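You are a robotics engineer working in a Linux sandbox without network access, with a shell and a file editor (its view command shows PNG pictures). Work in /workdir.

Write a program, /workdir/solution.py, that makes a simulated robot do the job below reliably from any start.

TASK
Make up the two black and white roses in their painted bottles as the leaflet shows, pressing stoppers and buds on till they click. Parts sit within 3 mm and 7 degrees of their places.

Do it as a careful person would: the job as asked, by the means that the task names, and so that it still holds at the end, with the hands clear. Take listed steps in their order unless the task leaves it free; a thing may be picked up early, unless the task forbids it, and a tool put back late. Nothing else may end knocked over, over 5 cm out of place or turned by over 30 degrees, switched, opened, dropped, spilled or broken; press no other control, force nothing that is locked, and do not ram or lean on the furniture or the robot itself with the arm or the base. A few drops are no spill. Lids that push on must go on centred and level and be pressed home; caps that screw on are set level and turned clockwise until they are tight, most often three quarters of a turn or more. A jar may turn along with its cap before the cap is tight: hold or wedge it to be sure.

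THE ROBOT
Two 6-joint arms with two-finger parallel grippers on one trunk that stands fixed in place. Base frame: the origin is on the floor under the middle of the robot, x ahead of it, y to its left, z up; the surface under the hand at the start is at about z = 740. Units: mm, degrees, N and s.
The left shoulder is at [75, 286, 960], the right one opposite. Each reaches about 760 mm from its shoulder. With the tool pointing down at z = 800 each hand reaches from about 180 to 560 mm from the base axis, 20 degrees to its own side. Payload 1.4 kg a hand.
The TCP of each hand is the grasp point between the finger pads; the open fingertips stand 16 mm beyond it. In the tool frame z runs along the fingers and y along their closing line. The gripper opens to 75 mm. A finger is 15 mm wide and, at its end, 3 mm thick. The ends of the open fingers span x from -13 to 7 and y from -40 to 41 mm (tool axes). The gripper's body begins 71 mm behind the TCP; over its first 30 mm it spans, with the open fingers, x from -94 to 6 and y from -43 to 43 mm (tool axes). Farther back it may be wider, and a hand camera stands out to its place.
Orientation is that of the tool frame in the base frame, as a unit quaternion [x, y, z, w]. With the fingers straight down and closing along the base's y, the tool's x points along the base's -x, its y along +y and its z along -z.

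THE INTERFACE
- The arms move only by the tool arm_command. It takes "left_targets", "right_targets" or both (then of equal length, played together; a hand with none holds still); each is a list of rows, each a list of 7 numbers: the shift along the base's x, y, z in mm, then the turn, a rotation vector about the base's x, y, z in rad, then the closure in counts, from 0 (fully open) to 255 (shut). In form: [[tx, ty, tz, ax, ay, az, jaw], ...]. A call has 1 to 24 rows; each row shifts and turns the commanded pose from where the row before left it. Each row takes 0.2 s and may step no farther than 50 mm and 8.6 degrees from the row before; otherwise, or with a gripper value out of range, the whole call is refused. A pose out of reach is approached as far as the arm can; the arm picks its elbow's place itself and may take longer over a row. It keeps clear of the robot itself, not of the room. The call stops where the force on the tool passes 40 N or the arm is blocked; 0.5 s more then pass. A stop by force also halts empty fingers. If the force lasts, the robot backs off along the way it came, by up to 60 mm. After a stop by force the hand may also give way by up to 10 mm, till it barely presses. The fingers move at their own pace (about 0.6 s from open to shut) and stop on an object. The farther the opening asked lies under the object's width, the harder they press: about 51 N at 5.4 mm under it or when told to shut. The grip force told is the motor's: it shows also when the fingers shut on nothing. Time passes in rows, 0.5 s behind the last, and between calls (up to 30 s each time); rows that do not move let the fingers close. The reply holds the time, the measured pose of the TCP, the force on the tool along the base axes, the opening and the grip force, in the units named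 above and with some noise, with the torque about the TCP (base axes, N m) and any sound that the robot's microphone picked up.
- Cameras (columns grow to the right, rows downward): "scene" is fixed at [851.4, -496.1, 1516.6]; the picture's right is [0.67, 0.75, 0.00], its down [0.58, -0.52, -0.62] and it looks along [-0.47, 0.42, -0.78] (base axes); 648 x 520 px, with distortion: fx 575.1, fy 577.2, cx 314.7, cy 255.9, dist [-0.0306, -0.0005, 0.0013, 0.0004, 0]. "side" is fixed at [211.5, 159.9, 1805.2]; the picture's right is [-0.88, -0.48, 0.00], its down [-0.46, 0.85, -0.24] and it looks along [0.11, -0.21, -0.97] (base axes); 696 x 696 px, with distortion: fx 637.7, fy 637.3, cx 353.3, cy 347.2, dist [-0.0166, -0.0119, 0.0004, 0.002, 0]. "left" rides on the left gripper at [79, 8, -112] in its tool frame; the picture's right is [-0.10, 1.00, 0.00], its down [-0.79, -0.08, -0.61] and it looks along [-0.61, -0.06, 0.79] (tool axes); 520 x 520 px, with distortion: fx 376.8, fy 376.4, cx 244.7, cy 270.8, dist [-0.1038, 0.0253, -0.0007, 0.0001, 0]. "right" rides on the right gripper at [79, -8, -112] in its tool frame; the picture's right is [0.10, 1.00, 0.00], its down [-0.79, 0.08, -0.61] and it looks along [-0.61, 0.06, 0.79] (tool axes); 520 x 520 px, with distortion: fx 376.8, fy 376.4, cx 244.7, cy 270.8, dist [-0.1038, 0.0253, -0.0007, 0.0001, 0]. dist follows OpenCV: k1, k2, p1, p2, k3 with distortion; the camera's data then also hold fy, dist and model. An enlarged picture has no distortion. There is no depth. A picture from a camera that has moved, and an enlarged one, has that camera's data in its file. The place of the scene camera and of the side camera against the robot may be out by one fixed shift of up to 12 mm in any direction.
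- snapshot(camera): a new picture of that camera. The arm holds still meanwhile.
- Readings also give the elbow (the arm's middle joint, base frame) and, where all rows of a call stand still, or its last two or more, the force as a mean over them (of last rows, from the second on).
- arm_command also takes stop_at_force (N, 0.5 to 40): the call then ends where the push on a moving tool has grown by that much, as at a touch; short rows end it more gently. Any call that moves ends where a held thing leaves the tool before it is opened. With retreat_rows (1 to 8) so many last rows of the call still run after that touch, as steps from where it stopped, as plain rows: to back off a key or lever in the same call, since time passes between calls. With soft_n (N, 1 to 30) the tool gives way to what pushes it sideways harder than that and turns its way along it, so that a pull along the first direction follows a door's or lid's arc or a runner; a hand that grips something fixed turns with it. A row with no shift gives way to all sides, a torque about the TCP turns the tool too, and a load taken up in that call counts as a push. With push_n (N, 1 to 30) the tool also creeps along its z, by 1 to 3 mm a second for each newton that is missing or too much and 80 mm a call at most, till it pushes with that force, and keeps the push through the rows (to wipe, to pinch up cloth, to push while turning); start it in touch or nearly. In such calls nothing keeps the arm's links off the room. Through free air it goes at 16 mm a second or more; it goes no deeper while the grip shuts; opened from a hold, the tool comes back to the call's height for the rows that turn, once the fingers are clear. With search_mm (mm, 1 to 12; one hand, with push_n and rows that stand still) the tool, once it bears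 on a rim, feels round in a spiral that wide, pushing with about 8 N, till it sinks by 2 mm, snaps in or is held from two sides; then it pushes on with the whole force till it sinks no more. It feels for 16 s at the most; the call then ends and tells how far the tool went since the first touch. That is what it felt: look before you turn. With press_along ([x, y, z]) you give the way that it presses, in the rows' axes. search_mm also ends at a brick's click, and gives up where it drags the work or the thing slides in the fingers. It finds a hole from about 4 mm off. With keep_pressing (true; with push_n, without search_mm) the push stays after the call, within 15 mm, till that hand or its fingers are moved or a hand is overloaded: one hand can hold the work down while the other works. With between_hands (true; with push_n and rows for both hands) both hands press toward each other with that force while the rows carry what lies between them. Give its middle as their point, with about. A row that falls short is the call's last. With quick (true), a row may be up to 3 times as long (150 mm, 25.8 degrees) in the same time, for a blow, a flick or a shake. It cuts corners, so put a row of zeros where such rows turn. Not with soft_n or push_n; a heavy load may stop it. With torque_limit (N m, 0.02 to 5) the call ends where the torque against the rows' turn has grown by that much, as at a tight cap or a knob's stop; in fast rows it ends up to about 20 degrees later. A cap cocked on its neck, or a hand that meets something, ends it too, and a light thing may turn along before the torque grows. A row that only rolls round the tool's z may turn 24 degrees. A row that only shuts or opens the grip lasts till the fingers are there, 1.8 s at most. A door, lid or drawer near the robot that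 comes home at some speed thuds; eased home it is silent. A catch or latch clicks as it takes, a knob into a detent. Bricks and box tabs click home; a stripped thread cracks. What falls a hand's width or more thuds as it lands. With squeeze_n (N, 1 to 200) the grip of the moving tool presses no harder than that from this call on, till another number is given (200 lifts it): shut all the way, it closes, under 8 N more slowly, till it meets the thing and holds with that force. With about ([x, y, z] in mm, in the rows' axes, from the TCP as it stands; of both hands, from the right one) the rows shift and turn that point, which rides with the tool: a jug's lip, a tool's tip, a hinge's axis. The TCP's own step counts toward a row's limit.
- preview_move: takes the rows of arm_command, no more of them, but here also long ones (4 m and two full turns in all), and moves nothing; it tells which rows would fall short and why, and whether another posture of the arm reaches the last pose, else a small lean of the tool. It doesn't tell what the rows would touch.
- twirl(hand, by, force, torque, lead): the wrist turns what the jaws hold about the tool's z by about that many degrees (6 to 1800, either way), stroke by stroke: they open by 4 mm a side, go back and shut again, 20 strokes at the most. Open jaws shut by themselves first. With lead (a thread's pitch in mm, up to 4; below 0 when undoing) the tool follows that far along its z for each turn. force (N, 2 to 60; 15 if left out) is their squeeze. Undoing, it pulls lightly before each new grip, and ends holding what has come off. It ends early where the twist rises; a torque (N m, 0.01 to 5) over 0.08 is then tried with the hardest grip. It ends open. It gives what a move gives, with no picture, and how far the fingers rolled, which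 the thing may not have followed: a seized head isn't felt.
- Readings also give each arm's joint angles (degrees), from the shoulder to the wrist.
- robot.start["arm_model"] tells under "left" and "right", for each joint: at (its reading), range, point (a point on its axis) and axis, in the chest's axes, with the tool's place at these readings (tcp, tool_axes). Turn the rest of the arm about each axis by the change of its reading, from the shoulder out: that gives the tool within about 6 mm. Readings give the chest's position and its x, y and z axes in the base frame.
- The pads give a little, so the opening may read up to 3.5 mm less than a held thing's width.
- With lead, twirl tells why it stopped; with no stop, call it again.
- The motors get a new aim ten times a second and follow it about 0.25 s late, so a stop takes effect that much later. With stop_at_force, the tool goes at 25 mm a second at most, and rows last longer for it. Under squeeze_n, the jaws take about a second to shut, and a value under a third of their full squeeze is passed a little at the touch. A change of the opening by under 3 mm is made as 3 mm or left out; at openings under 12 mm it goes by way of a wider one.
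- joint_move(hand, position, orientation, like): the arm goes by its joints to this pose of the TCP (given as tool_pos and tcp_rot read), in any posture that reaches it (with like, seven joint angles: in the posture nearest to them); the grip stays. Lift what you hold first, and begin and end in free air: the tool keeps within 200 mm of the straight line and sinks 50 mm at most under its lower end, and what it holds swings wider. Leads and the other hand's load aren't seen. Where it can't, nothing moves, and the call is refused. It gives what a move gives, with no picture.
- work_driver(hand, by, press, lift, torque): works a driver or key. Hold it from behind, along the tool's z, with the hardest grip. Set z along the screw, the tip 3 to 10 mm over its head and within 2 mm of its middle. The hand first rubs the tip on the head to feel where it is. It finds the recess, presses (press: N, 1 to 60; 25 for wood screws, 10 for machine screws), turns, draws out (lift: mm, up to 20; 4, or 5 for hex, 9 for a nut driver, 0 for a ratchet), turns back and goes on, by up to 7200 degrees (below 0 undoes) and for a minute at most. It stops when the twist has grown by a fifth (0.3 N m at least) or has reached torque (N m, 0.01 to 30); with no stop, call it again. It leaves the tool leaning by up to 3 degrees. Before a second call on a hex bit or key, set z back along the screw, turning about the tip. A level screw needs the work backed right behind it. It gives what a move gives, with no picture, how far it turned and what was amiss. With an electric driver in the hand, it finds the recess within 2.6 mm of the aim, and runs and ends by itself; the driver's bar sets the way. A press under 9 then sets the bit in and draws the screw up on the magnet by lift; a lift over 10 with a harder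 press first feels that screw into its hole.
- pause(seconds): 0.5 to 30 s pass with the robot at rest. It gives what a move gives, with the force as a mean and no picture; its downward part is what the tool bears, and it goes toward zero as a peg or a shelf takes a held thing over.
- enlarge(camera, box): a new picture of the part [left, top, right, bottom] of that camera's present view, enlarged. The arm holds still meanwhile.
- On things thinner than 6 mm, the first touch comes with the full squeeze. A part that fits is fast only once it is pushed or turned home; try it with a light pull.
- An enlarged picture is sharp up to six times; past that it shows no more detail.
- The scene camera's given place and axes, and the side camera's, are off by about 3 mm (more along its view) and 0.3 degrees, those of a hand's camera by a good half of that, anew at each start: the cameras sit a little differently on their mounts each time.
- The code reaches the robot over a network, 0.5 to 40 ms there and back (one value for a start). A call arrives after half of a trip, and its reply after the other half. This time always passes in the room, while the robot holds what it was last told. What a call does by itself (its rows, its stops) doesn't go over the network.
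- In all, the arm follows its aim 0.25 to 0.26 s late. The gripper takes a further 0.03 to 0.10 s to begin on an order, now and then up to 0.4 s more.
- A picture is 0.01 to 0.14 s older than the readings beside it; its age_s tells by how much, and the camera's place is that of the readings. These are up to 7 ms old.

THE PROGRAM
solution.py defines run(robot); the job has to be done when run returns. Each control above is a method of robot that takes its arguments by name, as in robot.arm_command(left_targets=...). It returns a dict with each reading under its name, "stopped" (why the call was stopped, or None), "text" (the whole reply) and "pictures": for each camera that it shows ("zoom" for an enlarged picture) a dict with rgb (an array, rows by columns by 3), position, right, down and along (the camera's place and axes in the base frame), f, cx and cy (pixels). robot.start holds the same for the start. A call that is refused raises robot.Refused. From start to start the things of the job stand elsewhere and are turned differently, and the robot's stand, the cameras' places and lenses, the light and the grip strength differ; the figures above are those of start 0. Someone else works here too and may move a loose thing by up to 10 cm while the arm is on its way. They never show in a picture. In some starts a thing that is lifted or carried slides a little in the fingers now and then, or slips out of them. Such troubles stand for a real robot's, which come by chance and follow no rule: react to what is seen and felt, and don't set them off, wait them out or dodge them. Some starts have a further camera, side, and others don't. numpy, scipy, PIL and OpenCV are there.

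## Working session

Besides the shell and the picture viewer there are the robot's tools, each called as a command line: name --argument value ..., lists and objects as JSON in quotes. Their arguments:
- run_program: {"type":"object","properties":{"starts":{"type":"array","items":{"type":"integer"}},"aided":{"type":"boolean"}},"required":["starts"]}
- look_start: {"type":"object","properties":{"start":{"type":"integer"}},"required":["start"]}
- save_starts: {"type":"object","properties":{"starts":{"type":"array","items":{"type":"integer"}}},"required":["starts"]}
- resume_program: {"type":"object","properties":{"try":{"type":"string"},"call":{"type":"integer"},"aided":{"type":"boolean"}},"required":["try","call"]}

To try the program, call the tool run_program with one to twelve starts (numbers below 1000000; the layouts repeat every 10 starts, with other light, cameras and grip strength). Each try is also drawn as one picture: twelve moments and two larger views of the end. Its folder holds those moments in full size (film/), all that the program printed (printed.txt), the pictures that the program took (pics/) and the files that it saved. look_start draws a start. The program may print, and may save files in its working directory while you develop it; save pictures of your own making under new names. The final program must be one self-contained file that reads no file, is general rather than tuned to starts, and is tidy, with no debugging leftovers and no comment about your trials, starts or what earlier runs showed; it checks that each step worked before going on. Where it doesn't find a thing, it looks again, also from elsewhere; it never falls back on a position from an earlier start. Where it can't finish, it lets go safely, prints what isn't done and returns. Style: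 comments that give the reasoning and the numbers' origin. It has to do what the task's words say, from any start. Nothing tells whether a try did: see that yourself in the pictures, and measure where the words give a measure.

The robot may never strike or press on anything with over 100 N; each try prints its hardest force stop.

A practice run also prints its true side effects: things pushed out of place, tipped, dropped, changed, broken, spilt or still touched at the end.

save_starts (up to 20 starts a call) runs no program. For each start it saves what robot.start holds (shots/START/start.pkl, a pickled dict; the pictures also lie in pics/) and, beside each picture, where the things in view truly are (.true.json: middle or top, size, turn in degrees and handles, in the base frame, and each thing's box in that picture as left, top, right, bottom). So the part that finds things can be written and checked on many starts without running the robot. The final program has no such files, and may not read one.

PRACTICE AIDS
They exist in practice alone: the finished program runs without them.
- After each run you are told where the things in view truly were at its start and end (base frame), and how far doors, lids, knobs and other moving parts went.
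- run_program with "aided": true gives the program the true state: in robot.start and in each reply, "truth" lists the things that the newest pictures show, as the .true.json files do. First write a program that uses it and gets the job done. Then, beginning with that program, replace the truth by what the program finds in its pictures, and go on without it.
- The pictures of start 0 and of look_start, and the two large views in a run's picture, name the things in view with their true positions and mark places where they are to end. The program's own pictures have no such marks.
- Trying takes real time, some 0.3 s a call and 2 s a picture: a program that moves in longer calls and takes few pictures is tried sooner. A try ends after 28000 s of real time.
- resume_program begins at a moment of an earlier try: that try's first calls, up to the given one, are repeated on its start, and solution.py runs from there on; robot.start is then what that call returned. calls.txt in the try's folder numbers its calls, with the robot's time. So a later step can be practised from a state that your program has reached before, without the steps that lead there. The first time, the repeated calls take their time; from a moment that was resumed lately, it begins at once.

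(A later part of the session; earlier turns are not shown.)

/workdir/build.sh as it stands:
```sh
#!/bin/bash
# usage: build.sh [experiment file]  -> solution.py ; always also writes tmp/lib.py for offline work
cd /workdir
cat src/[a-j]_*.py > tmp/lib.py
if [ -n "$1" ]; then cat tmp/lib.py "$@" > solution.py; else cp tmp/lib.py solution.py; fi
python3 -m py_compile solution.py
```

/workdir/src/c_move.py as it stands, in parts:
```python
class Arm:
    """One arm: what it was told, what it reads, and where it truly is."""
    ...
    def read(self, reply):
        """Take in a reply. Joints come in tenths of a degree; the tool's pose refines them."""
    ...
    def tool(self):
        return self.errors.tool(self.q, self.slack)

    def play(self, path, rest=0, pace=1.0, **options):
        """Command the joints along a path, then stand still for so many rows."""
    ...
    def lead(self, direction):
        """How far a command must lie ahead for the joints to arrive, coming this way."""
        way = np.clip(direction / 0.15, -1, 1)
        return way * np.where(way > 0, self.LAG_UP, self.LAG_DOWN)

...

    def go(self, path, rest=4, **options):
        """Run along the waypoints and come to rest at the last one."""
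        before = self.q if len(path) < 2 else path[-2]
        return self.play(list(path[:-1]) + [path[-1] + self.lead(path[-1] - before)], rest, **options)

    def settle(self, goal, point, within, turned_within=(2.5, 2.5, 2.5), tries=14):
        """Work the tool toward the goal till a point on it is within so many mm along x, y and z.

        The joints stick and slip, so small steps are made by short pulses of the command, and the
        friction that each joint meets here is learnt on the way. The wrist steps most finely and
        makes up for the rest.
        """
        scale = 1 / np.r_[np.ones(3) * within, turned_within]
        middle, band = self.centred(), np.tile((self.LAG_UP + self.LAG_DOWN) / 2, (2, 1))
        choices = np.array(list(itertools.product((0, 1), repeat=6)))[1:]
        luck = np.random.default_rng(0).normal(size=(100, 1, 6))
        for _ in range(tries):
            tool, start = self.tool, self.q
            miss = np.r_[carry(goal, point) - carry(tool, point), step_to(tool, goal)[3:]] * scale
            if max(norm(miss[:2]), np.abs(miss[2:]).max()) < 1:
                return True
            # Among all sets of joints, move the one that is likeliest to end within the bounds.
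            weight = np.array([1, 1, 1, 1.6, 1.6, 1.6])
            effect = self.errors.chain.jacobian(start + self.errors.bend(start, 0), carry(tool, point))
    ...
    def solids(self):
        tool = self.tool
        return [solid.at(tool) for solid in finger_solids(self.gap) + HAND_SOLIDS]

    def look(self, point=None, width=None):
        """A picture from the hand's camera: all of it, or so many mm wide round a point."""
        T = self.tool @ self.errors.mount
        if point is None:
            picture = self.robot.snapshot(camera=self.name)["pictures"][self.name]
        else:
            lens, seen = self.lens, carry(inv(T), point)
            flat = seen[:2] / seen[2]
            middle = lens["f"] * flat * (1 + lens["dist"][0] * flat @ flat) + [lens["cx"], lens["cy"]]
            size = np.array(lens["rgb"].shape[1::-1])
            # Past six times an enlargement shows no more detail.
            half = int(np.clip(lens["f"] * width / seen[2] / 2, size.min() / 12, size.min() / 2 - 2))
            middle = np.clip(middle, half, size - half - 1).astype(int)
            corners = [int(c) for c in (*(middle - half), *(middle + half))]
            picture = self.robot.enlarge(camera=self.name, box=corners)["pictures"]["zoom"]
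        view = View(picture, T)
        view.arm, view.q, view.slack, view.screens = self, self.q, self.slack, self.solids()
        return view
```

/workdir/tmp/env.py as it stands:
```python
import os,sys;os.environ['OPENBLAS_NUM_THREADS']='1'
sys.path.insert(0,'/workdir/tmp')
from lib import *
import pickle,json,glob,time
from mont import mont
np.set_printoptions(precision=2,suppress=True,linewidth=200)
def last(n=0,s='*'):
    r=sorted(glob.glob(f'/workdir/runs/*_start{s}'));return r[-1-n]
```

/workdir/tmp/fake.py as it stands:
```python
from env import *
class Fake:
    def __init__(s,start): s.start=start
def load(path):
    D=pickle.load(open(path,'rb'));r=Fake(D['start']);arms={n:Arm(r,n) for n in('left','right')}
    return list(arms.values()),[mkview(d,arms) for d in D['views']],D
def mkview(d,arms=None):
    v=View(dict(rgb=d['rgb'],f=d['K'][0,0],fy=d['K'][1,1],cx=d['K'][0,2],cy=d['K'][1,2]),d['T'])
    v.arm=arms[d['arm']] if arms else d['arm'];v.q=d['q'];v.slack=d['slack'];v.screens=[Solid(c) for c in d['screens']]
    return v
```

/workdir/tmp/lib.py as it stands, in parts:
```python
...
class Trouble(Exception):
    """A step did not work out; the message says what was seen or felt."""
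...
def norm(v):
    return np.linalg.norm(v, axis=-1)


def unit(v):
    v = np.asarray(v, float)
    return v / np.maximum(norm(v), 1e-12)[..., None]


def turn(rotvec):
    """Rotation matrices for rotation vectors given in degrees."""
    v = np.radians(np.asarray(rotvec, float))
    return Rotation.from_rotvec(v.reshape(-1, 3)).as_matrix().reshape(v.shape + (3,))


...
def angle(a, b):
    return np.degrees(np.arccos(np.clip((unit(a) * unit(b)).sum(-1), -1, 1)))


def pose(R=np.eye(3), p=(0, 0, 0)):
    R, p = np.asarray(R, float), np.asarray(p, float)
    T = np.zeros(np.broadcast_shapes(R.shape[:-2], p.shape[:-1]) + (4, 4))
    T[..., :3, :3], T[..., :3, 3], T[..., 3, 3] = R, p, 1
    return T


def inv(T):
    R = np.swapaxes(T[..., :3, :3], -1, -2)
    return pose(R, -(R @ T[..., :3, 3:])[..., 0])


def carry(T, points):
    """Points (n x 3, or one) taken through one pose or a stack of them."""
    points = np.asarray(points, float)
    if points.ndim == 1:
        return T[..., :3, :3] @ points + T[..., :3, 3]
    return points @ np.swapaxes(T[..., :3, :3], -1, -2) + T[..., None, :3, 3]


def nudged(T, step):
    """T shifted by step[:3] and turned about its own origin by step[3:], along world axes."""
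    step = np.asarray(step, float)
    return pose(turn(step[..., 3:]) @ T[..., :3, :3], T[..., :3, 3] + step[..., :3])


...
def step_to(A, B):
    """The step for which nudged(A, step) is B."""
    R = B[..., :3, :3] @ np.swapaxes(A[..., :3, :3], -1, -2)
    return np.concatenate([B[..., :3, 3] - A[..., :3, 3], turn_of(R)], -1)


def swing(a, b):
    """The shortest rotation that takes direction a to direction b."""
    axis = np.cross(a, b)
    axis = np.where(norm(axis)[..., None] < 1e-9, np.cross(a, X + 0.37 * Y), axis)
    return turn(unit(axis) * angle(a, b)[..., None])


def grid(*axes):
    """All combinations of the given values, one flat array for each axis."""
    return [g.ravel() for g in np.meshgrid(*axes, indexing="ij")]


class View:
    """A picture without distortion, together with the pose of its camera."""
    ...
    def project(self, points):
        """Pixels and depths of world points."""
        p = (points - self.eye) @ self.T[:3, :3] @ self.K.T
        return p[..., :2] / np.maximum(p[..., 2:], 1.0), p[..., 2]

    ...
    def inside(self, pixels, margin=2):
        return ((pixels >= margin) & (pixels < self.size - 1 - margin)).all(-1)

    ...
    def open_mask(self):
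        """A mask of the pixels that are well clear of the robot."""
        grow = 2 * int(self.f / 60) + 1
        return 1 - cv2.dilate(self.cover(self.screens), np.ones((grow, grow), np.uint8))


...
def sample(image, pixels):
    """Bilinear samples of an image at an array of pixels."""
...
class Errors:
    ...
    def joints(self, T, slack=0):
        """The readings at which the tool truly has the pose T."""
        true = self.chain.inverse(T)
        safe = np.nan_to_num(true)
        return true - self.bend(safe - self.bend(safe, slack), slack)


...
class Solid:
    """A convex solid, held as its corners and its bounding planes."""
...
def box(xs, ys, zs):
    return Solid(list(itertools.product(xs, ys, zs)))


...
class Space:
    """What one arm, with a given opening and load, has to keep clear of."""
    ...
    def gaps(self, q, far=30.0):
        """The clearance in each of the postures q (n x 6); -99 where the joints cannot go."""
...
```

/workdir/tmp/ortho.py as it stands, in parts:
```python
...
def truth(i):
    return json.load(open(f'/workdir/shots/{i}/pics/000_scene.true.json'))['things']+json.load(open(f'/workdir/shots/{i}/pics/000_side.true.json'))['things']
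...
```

View /workdir/tmp/b.png

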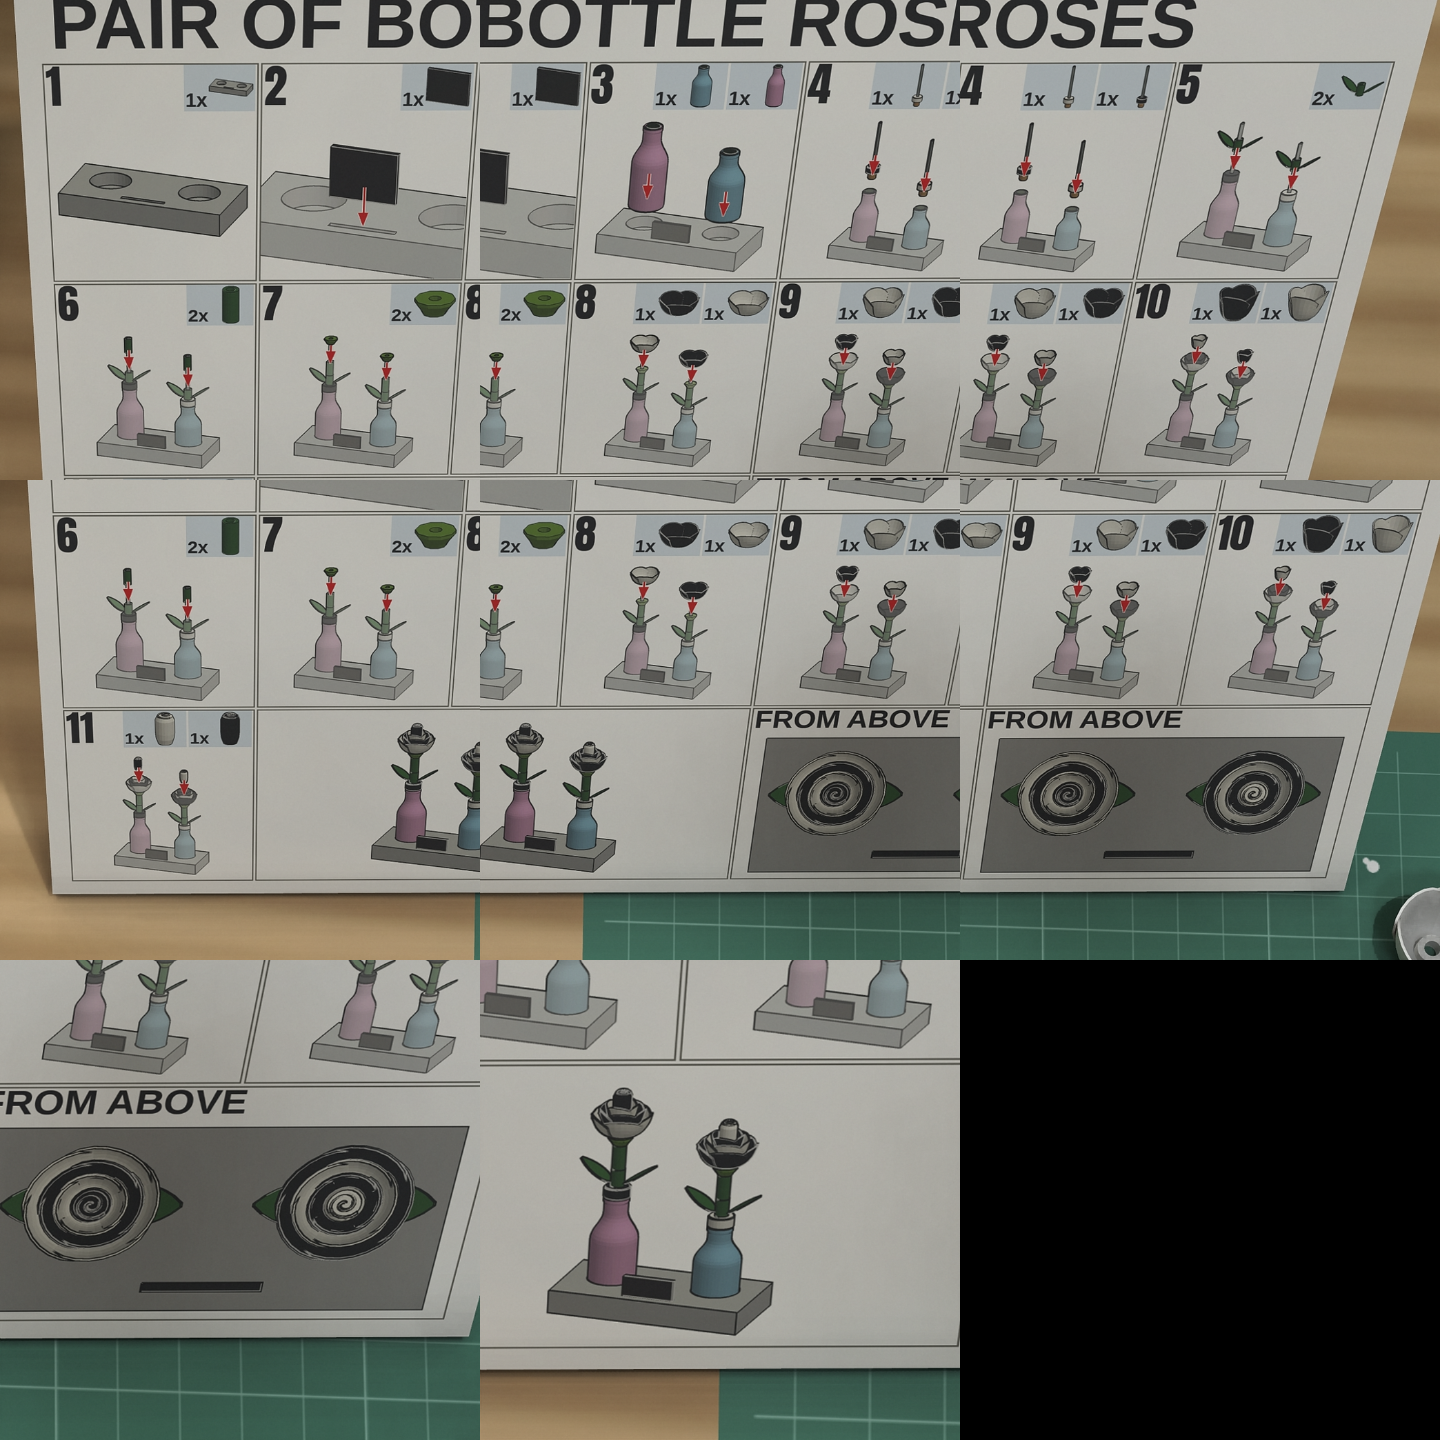

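```bash
cd /workdir && cat > tmp/t.py <<'E'
from fake import *
arms,views,D=load('/workdir/runs/012_start6/survey.pkl')
x,y=grid(np.arange(220,800,40.),np.arange(-480,481,40.))
P=np.c_[x,y,0*x+755];c=0
for v in views:
    px,d=v.project(P);ok=v.inside(px)&(d>0)&(d<480)&(angle(v.eye-P,Z)<62)
    c=c+ok*(sample(v.open_mask(),px)>0)
print(c.reshape(15,-1))
ims=[cv2.resize(v.rgb,(260,260),interpolation=cv2.INTER_AREA) for v in views]
cv2.imwrite('/workdir/tmp/a.png',np.vstack([np.hstack(ims[i:i+6]) for i in range(0,30,6)])[...,::-1])
E
cd tmp && python3 t.py; cd ..; for s in 0 1 2 3 4 5 6 7 8 9; do python3 - <<E
import json,glob
th={}
for f in glob.glob('shots/$s/pics/*.true.json')+glob.glob('shots/1$s/pics/*.true.json'):
    d=json.load(open(f))
    d=d if isinstance(d,list) else d.get('things',d)
    if $s==0 and not th: print(d[0])
    for t in d: th[(t['name'],tuple(t.get('middle',t.get('top'))))]=t
print($s,len(th))
E
done
```

```text
[[ 1  1  1  1  1  2  2  3  5  6  6 10 11  9  6  4  3  4  1  1  1  1  1  1  1]
 [ 1  1  1  1  1  2  3  3  5  7 14 18 21 19 16 12  7  5  2  2  1  1  1  1  1]
 [ 1  1  1  1  1  2  3  5 11 14 16 22 22 21 19 16  9  4  3  3  2  1  1  1  1]
 [ 1  0  1  1  1  2  3  8 14 16 20 20 22 21 20 17 13  6  4  3  2  2  1  0  1]
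 [ 0  0  1  1  3  3  3  8 17 20 23 23 24 23 22 19 18 13  3  3  1  1  1  0  0]
 [ 1  1  2  2  2  4  6  7 14 21 23 24 26 25 23 22 16 13  6  4  2  1  2  2  1]
 [ 1  2  2  2  3  5  6 12 16 25 24 26 26 26 25 24 17 12  7  4  3  2  2  2  1]
 [ 1  1  2  2  3  4  7 11 13 23 25 26 26 25 25 25 17  9  6  4  2  2  2  1  1]
 [ 1  1  1  2  2  5  7 10 13 18 21 23 24 23 22 18 12  7  4  3  2  1  1  1  1]
 [ 0  1  1  2  2  5  6  9 15 16 20 22 19 17 17 12  7  7  3  3  1  1  1  1  0]
 [ 0  1  1  2  2  3  7  8 12 15 17 15 14 11 10 10  8  7  4  2  2  1  1  1  0]
 [ 1  1  1  1  1  1  3  5  6  9 10 10 10 11  8  5  4  5  4  3  2  1  1  1  1]
 [ 1  1  1  1  2  1  2  3  4  5  7  7  6  7  4  2  3  3  3  1  2  1  1  1  1]
 [ 1  1  1  1  1  1  2  0  2  3  4  4  4  3  2  4  2  0  1  1  2  1  1  1  0]
 [ 0  0  0  0  0  1  0  0  0  1  1  2  2  2  2  1  1  0  0  1  1  1  0  0  0]]
{'name': 'bud bottle', 'centre': [638.0, 108.0, 792.0], 'size': [45.0, 45.0, 115.0], 'yaw': 115.0, 'tilt': 51, 'foot_top_z': [731.0, 852.0], 'box': [108, 324, 180, 375]}Traceback (most recent call last):
  File "<stdin>", line 7, in <module>
TypeError: 'NoneType' object is not iterable
Traceback (most recent call last):
  File "<stdin>", line 7, in <module>
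TypeError: 'NoneType' object is not iterable
Traceback (most recent call last):
  File "<stdin>", line 7, in <module>
TypeError: 'NoneType' object is not iterable
Traceback (most recent call last):
  File "<stdin>", line 7, in <module>
TypeError: 'NoneType' object is not iterable
Traceback (most recent call last):
  File "<stdin>", line 7, in <module>
TypeError: 'NoneType' object is not iterable
Traceback (most recent call last):
  File "<stdin>", line 7, in <module>
TypeError: 'NoneType' object is not iterable
Traceback (most recent call last):
  File "<stdin>", line 7, in <module>
TypeError: 'NoneType' object is not iterable
Traceback (most recent call last):
  File "<stdin>", line 7, in <module>
TypeError: 'NoneType' object is not iterable
Traceback (most recent call last):
  File "<stdin>", line 7, in <module>
TypeError: 'NoneType' object is not iterable
Traceback (most recent call last):
  File "<stdin>", line 7, in <module>
TypeError: 'NoneType' object is not iterable
```

View /workdir/tmp/a.png

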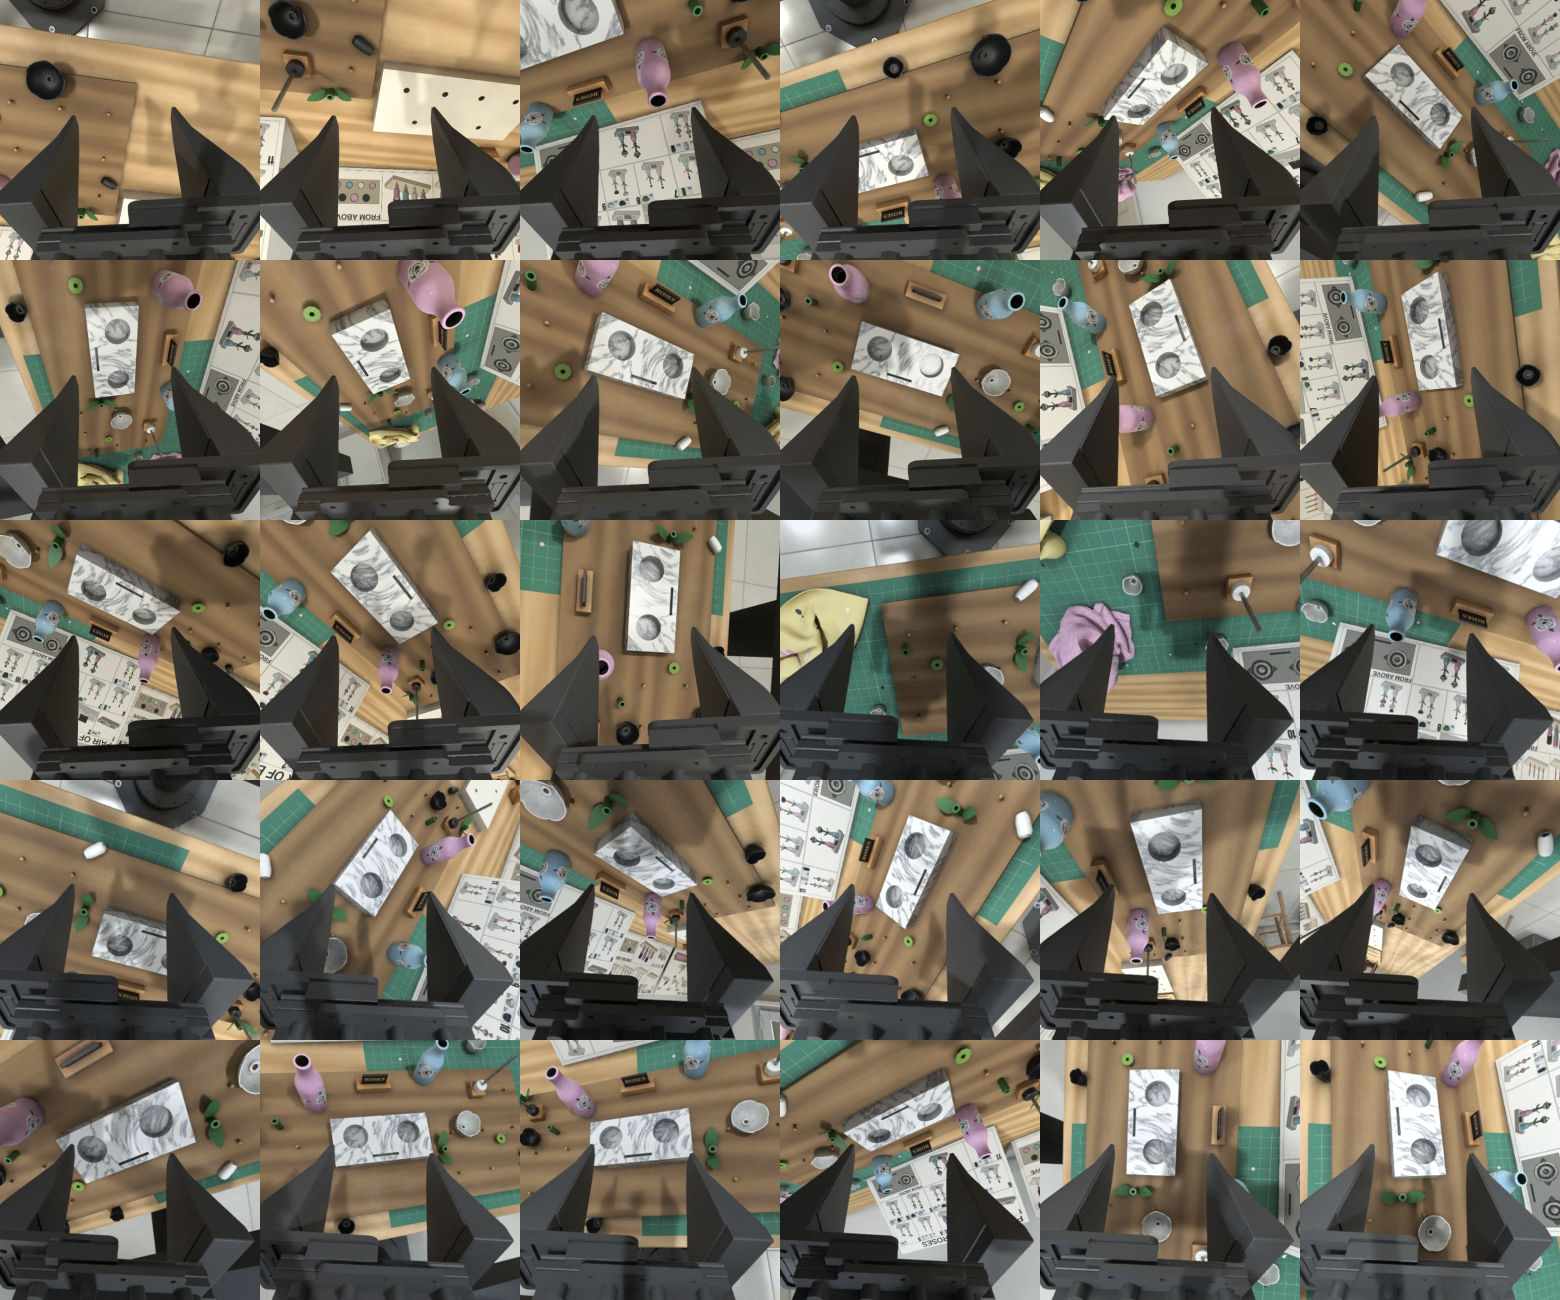

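```bash
cd /workdir && python3 - <<'E'
import re
p='src/c_move.py';s=open(p).read()
old=s[s.index("    def go(self, path"):s.index("    def settle(")]
new='''    def go(self, path, rest=4, **options):
        """Run along the waypoints, each commanded far enough ahead, and come to rest at the last."""
        path = np.array(path)
        leads = self.lead(np.diff(path, axis=0, prepend=[self.q]))
        return self.play([self.q + leads[0], *(path + leads)], rest, **options)

    def line_to(self, goal, start=None, spacing=8.0):
        """The postures along the straight line of the tool to the goal."""
        start = self.tool if start is None else start
        step = step_to(start, goal)
        count = int(max(norm(step[:3]) / spacing, norm(step[3:]) / 3)) + 1
        poses = nudged(start, np.linspace(0, 1, count + 1)[1:, None] * step)
        rough = self.errors.joints(poses)
        return self.errors.joints(poses, np.sign(np.nan_to_num(rough[-1] - self.q)))

    def glide(self, goal, rest=3, spacing=8.0, **options):
        """Move the tool straight to the goal, at most so many mm a row."""
        path = self.line_to(goal, spacing=spacing)
        if np.isnan(path).any():
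            raise Trouble("the %s arm cannot reach that far" % self.name)
        return self.go(path, rest, **options)

'''
s=s.replace(old,new)
s=s.replace('''    def look(self, point=None''','''    def vantages(self, targets, distances, seed=0):
        """Random postures that put each target into the upper part of the camera's picture, clear
        of the fingers. Returns them (NaN if out of reach) and the camera's poses."""
        rng, count, mount = np.random.default_rng(seed), len(targets), self.errors.mount
        along = unit(rng.normal(size=(count, 3)))
        along[:, 2] = -np.abs(along[:, 2])
        in_camera = np.c_[rng.uniform(-0.3, 0.3, count), rng.uniform(-0.48, -0.22, count), np.ones(count)]
        R = turn(along * rng.uniform(-180, 180, (count, 1))) @ swing(in_camera @ mount[:3, :3].T, along)
        eyes = targets - along * rng.uniform(*distances, (count, 1))
        T = pose(R, eyes - R @ mount[:3, 3])
        return self.errors.joints(T), T @ mount

    def look(self, point=None''')
open(p,'w').write(s)
E
cat > src/i_survey.py <<'E'


# --------------------------------------------------------------------------------------
# The survey: pictures of the whole bench from both hands, for calibrating and for finding.
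# --------------------------------------------------------------------------------------

PARKED = np.array([-25, -5, 95, 75, 90, -25.0])     # out to its own side, high over the bench
REGION = np.array([[235, -480], [770, 480]])        # where things of the job can lie
# Till it has been looked at, the bench counts as solid up to the top of the tallest part, and
# the leaflet as standing at its nearest.
UNSEEN = [box((200, 1200), (-900, 900), (0, 875)),
          Solid([(x, y, z) for x, z in ((620, 740), (770, 1010), (1100, 1010), (1100, 740)) for y in (-350, 350)])]


def survey_postures(arm, space, count):
    """Postures that between them show all of the arm's half of the bench from several sides."""
    rng = np.random.default_rng(0)
    targets = rng.uniform([280, -40, 760], [700, 420, 760], (12000, 3)) * [1, arm.side, 1]
    q, cameras = arm.vantages(targets, (240, 380))
    keep = np.flatnonzero(cameras[:, 2, 3] > 960)
    keep = keep[space.gaps(q[keep]) > 20]
    q, cameras = q[keep], cameras[keep]
    x, y = grid(np.arange(*REGION[:, 0], 40), np.arange(-60, REGION[1, 1], 40))
    cells = np.c_[x, y * arm.side, np.full(len(x), 760)]
    seen = carry(inv(cameras), cells)
    across, down = np.moveaxis(seen[..., :2] / np.maximum(seen[..., 2:], 1), -1, 0)
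    clear = (down > -0.66) & (np.abs(across) < 0.6) & ((down < -0.12) | (np.abs(across) < 0.22) & (down < 0.3))
    sights = unit(cameras[:, None, :3, 3] - cells)
    worth = clear * (sights[..., 2] > 0.5) * np.minimum(330 / norm(seen), 1) ** 2
    # The base is rich in features that both hands can see, and it is where exactness counts.
    worth *= np.where(norm(cells - [425, 0, 760]) < 110, 3, 1)
    chosen, novelty = [], np.ones(len(q))
    for _ in range(count):
        best = np.argmax(worth.sum(1) * novelty)
        chosen.append(q[best])
        worth *= np.where(clear[best], 0.7 * np.minimum(0.2 + angle(sights, sights[best]) / 40, 1), 1)
        novelty = np.minimum(novelty, norm(q - q[best]) / 70)
    tour = [arm.q]
    while chosen:
        tour.append(chosen.pop(int(np.abs(np.array(chosen) - tour[-1]).max(1).argmin())))
    return tour[1:]


def survey(arms, solids, count=19):
    views = []
    for arm, other in (arms, arms[::-1]):
        other.go(Space(other, solids, arm).path(PARKED), 0)
        space = Space(arm, solids, other)
        for q in survey_postures(arm, space, count):
            arm.go(space.path(q))
            views.append(arm.look())
    return views
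E
./build.sh && cat > tmp/t.py <<'E'
from fake import *
arms,views,D=load('/workdir/runs/012_start6/survey.pkl')
x,y=grid(np.arange(220,800,40.),np.arange(-480,481,40.))
P=np.c_[x,y,0*x+755];c=0
for a,o in (arms,arms[::-1]):
  o.q=PARKED;t=time.time()
  Q=survey_postures(a,Space(a,UNSEEN,o),19);print(time.time()-t)
  if a.side>0:print(np.array(Q).round())
  for q in Q:
    a.q=q;v=View(a.lens,a.tool@a.errors.mount);v.screens=a.solids()
    px,d=v.project(P);ok=v.inside(px)&(d>0)&(d<480)&(angle(v.eye-P,Z)<62)
    c=c+ok*(sample(v.open_mask(),px)>0)
print(c.reshape(15,-1))
E
cd tmp && python3 t.py
```

```text
0.20801949501037598
[[ -48.   23.   94.   78.   71.  -17.]
 [ -15.   33.   78.   57.   61.   41.]
 [  35.   33.   75.   81.   77.    7.]
 [  48.   11.   86.   83.  103.   62.]
 [  19.   17.   99.   54.   71.   96.]
 [  54.   19.   93.   56.  109.  107.]
 [  26.  -21.  129.   55.   74.   50.]
 [ -31.  -43.  150.   55.   63.   99.]
 [ -59.    7.  123.   65.   50.  104.]
 [  -8.   47.   49.   74.   78.  101.]
 [ -19.  -43.  138.   69.   63.  -12.]
 [  19.   16.   96.   49.   77.  -48.]
 [ -16.   27.   82.   54.   73.  -87.]
 [ -14.   -8.  127.   40.   84. -103.]
 [  25.   37.   74.   83.  127.  -54.]
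 [  31.   58.   30.   83.   87. -106.]
 [  57.   37.   63.   81.  109. -112.]
 [  54.   19.  105.   75.  130. -109.]
 [  45.   36.   79.   29.  119. -107.]]
0.2109677791595459
[[ 2  3  4  5  7  8  6  8  9  7  7  7  8 10 10  7  6  6  7  5  5  4  3  3  2]
 [ 3  5  5  6  8  8  9  8 11 12 12 14 15 14 11 11 10 10 10  7  8  8  5  4  3]
 [ 3  4  6  6  8  9 10 14 15 15 13 15 17 14 14 11 10 10 11  9  9  8  8  6  2]
 [ 4  6  6  8  9  9 10 13 14 14 15 16 19 16 16 14 10 11  9  9  9  8  9  5  5]
 [ 3  5  5  6  7  9 11 14 14 15 15 19 18 17 18 16 12 12  9  7  9  9  7  7  4]
 [ 4  5  6  6  7  9 10 13 13 15 16 19 18 17 16 16 14 14 14 10 11 10  8  7  5]
 [ 3  6  7  7  7  7  6  7 11 14 18 17 18 14 12 12 15 15 15 10  9  8  9  7  7]
 [ 4  6  8  8  8  4  5  7 10 13 16 17 15 13 11 11 13 12 11  8  8  7  9 10  7]
 [ 5  6  8  7  6  7  6  5  8  8 10 15 13 13 10  9 10  7  9  7  7  5  5  6  4]
 [ 5  5  5  5  6  6  4  7  8  7  9 11 12 13 12  7  6  6  5  6  6  6  4  4  3]
 [ 2  4  3  4  4  4  6  5  5  8  9  9  9  9 10  7  5  7  4  6  5  5  5  5  2]
 [ 1  3  3  4  4  3  5  4  4  7  8  7  8  9  9  9  4  3  5  5  5  5  5  5  2]
 [ 1  2  2  3  4  4  5  5  4  7  7  5  6  6  6  8  1  3  5  5  5  5  4  4  2]
 [ 1  1  2  2  3  3  5  5  4  5  5  4  6  6  6  4  2  1  2  4  4  4  3  3  2]
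 [ 0  0  1  1  1  2  3  3  3  2  4  5  6  6  5  4  2  1  2  2  3  3  3  3  3]]
```

```bash
cd /workdir && cat > tmp/spy.py <<'E'


import pickle,time
class Spy:
    def __init__(s,robot):
        s.r=robot;s.start=robot.start;s.Refused=robot.Refused;s.calls=0;s.truth={};s.log=[];s.clock=0
        s.note(robot.start)
    def note(s,rep):
        for t in rep.get('truth') or []: s.truth[(t['name'],tuple(t.get('centre',())))]=t
        s.latest=rep.get('truth') or getattr(s,'latest',[]);s.clock=rep.get('clock',s.clock)
    def __getattr__(s,n):
        f=getattr(s.r,n)
        def g(**k):
            rep=f(**k);s.calls+=1;s.note(rep);s.log.append((n,k,{a:b for a,b in rep.items() if a!='pictures'}));return rep
        return g
def vd(v): return dict(rgb=v.rgb,K=v.K,T=v.T,arm=v.arm.name,q=v.q,slack=v.slack,screens=[s.corners for s in v.screens])
def dump(arms,views,name,**kw):
    pickle.dump(dict(start={k:v for k,v in arms[0].robot.start.items()},views=[vd(v) for v in views],**kw),open(name,'wb'))
E
cat > tmp/e7.py <<'E'
def run(robot):
    robot=Spy(robot)
    arms=[Arm(robot,'left'),Arm(robot,'right')]
    views=survey(arms,UNSEEN)
    dump(arms,views,'survey.pkl',truth=list(robot.truth.values()),log=robot.log)
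E
./build.sh tmp/spy.py tmp/e7.py
```

```text
(no output)
```

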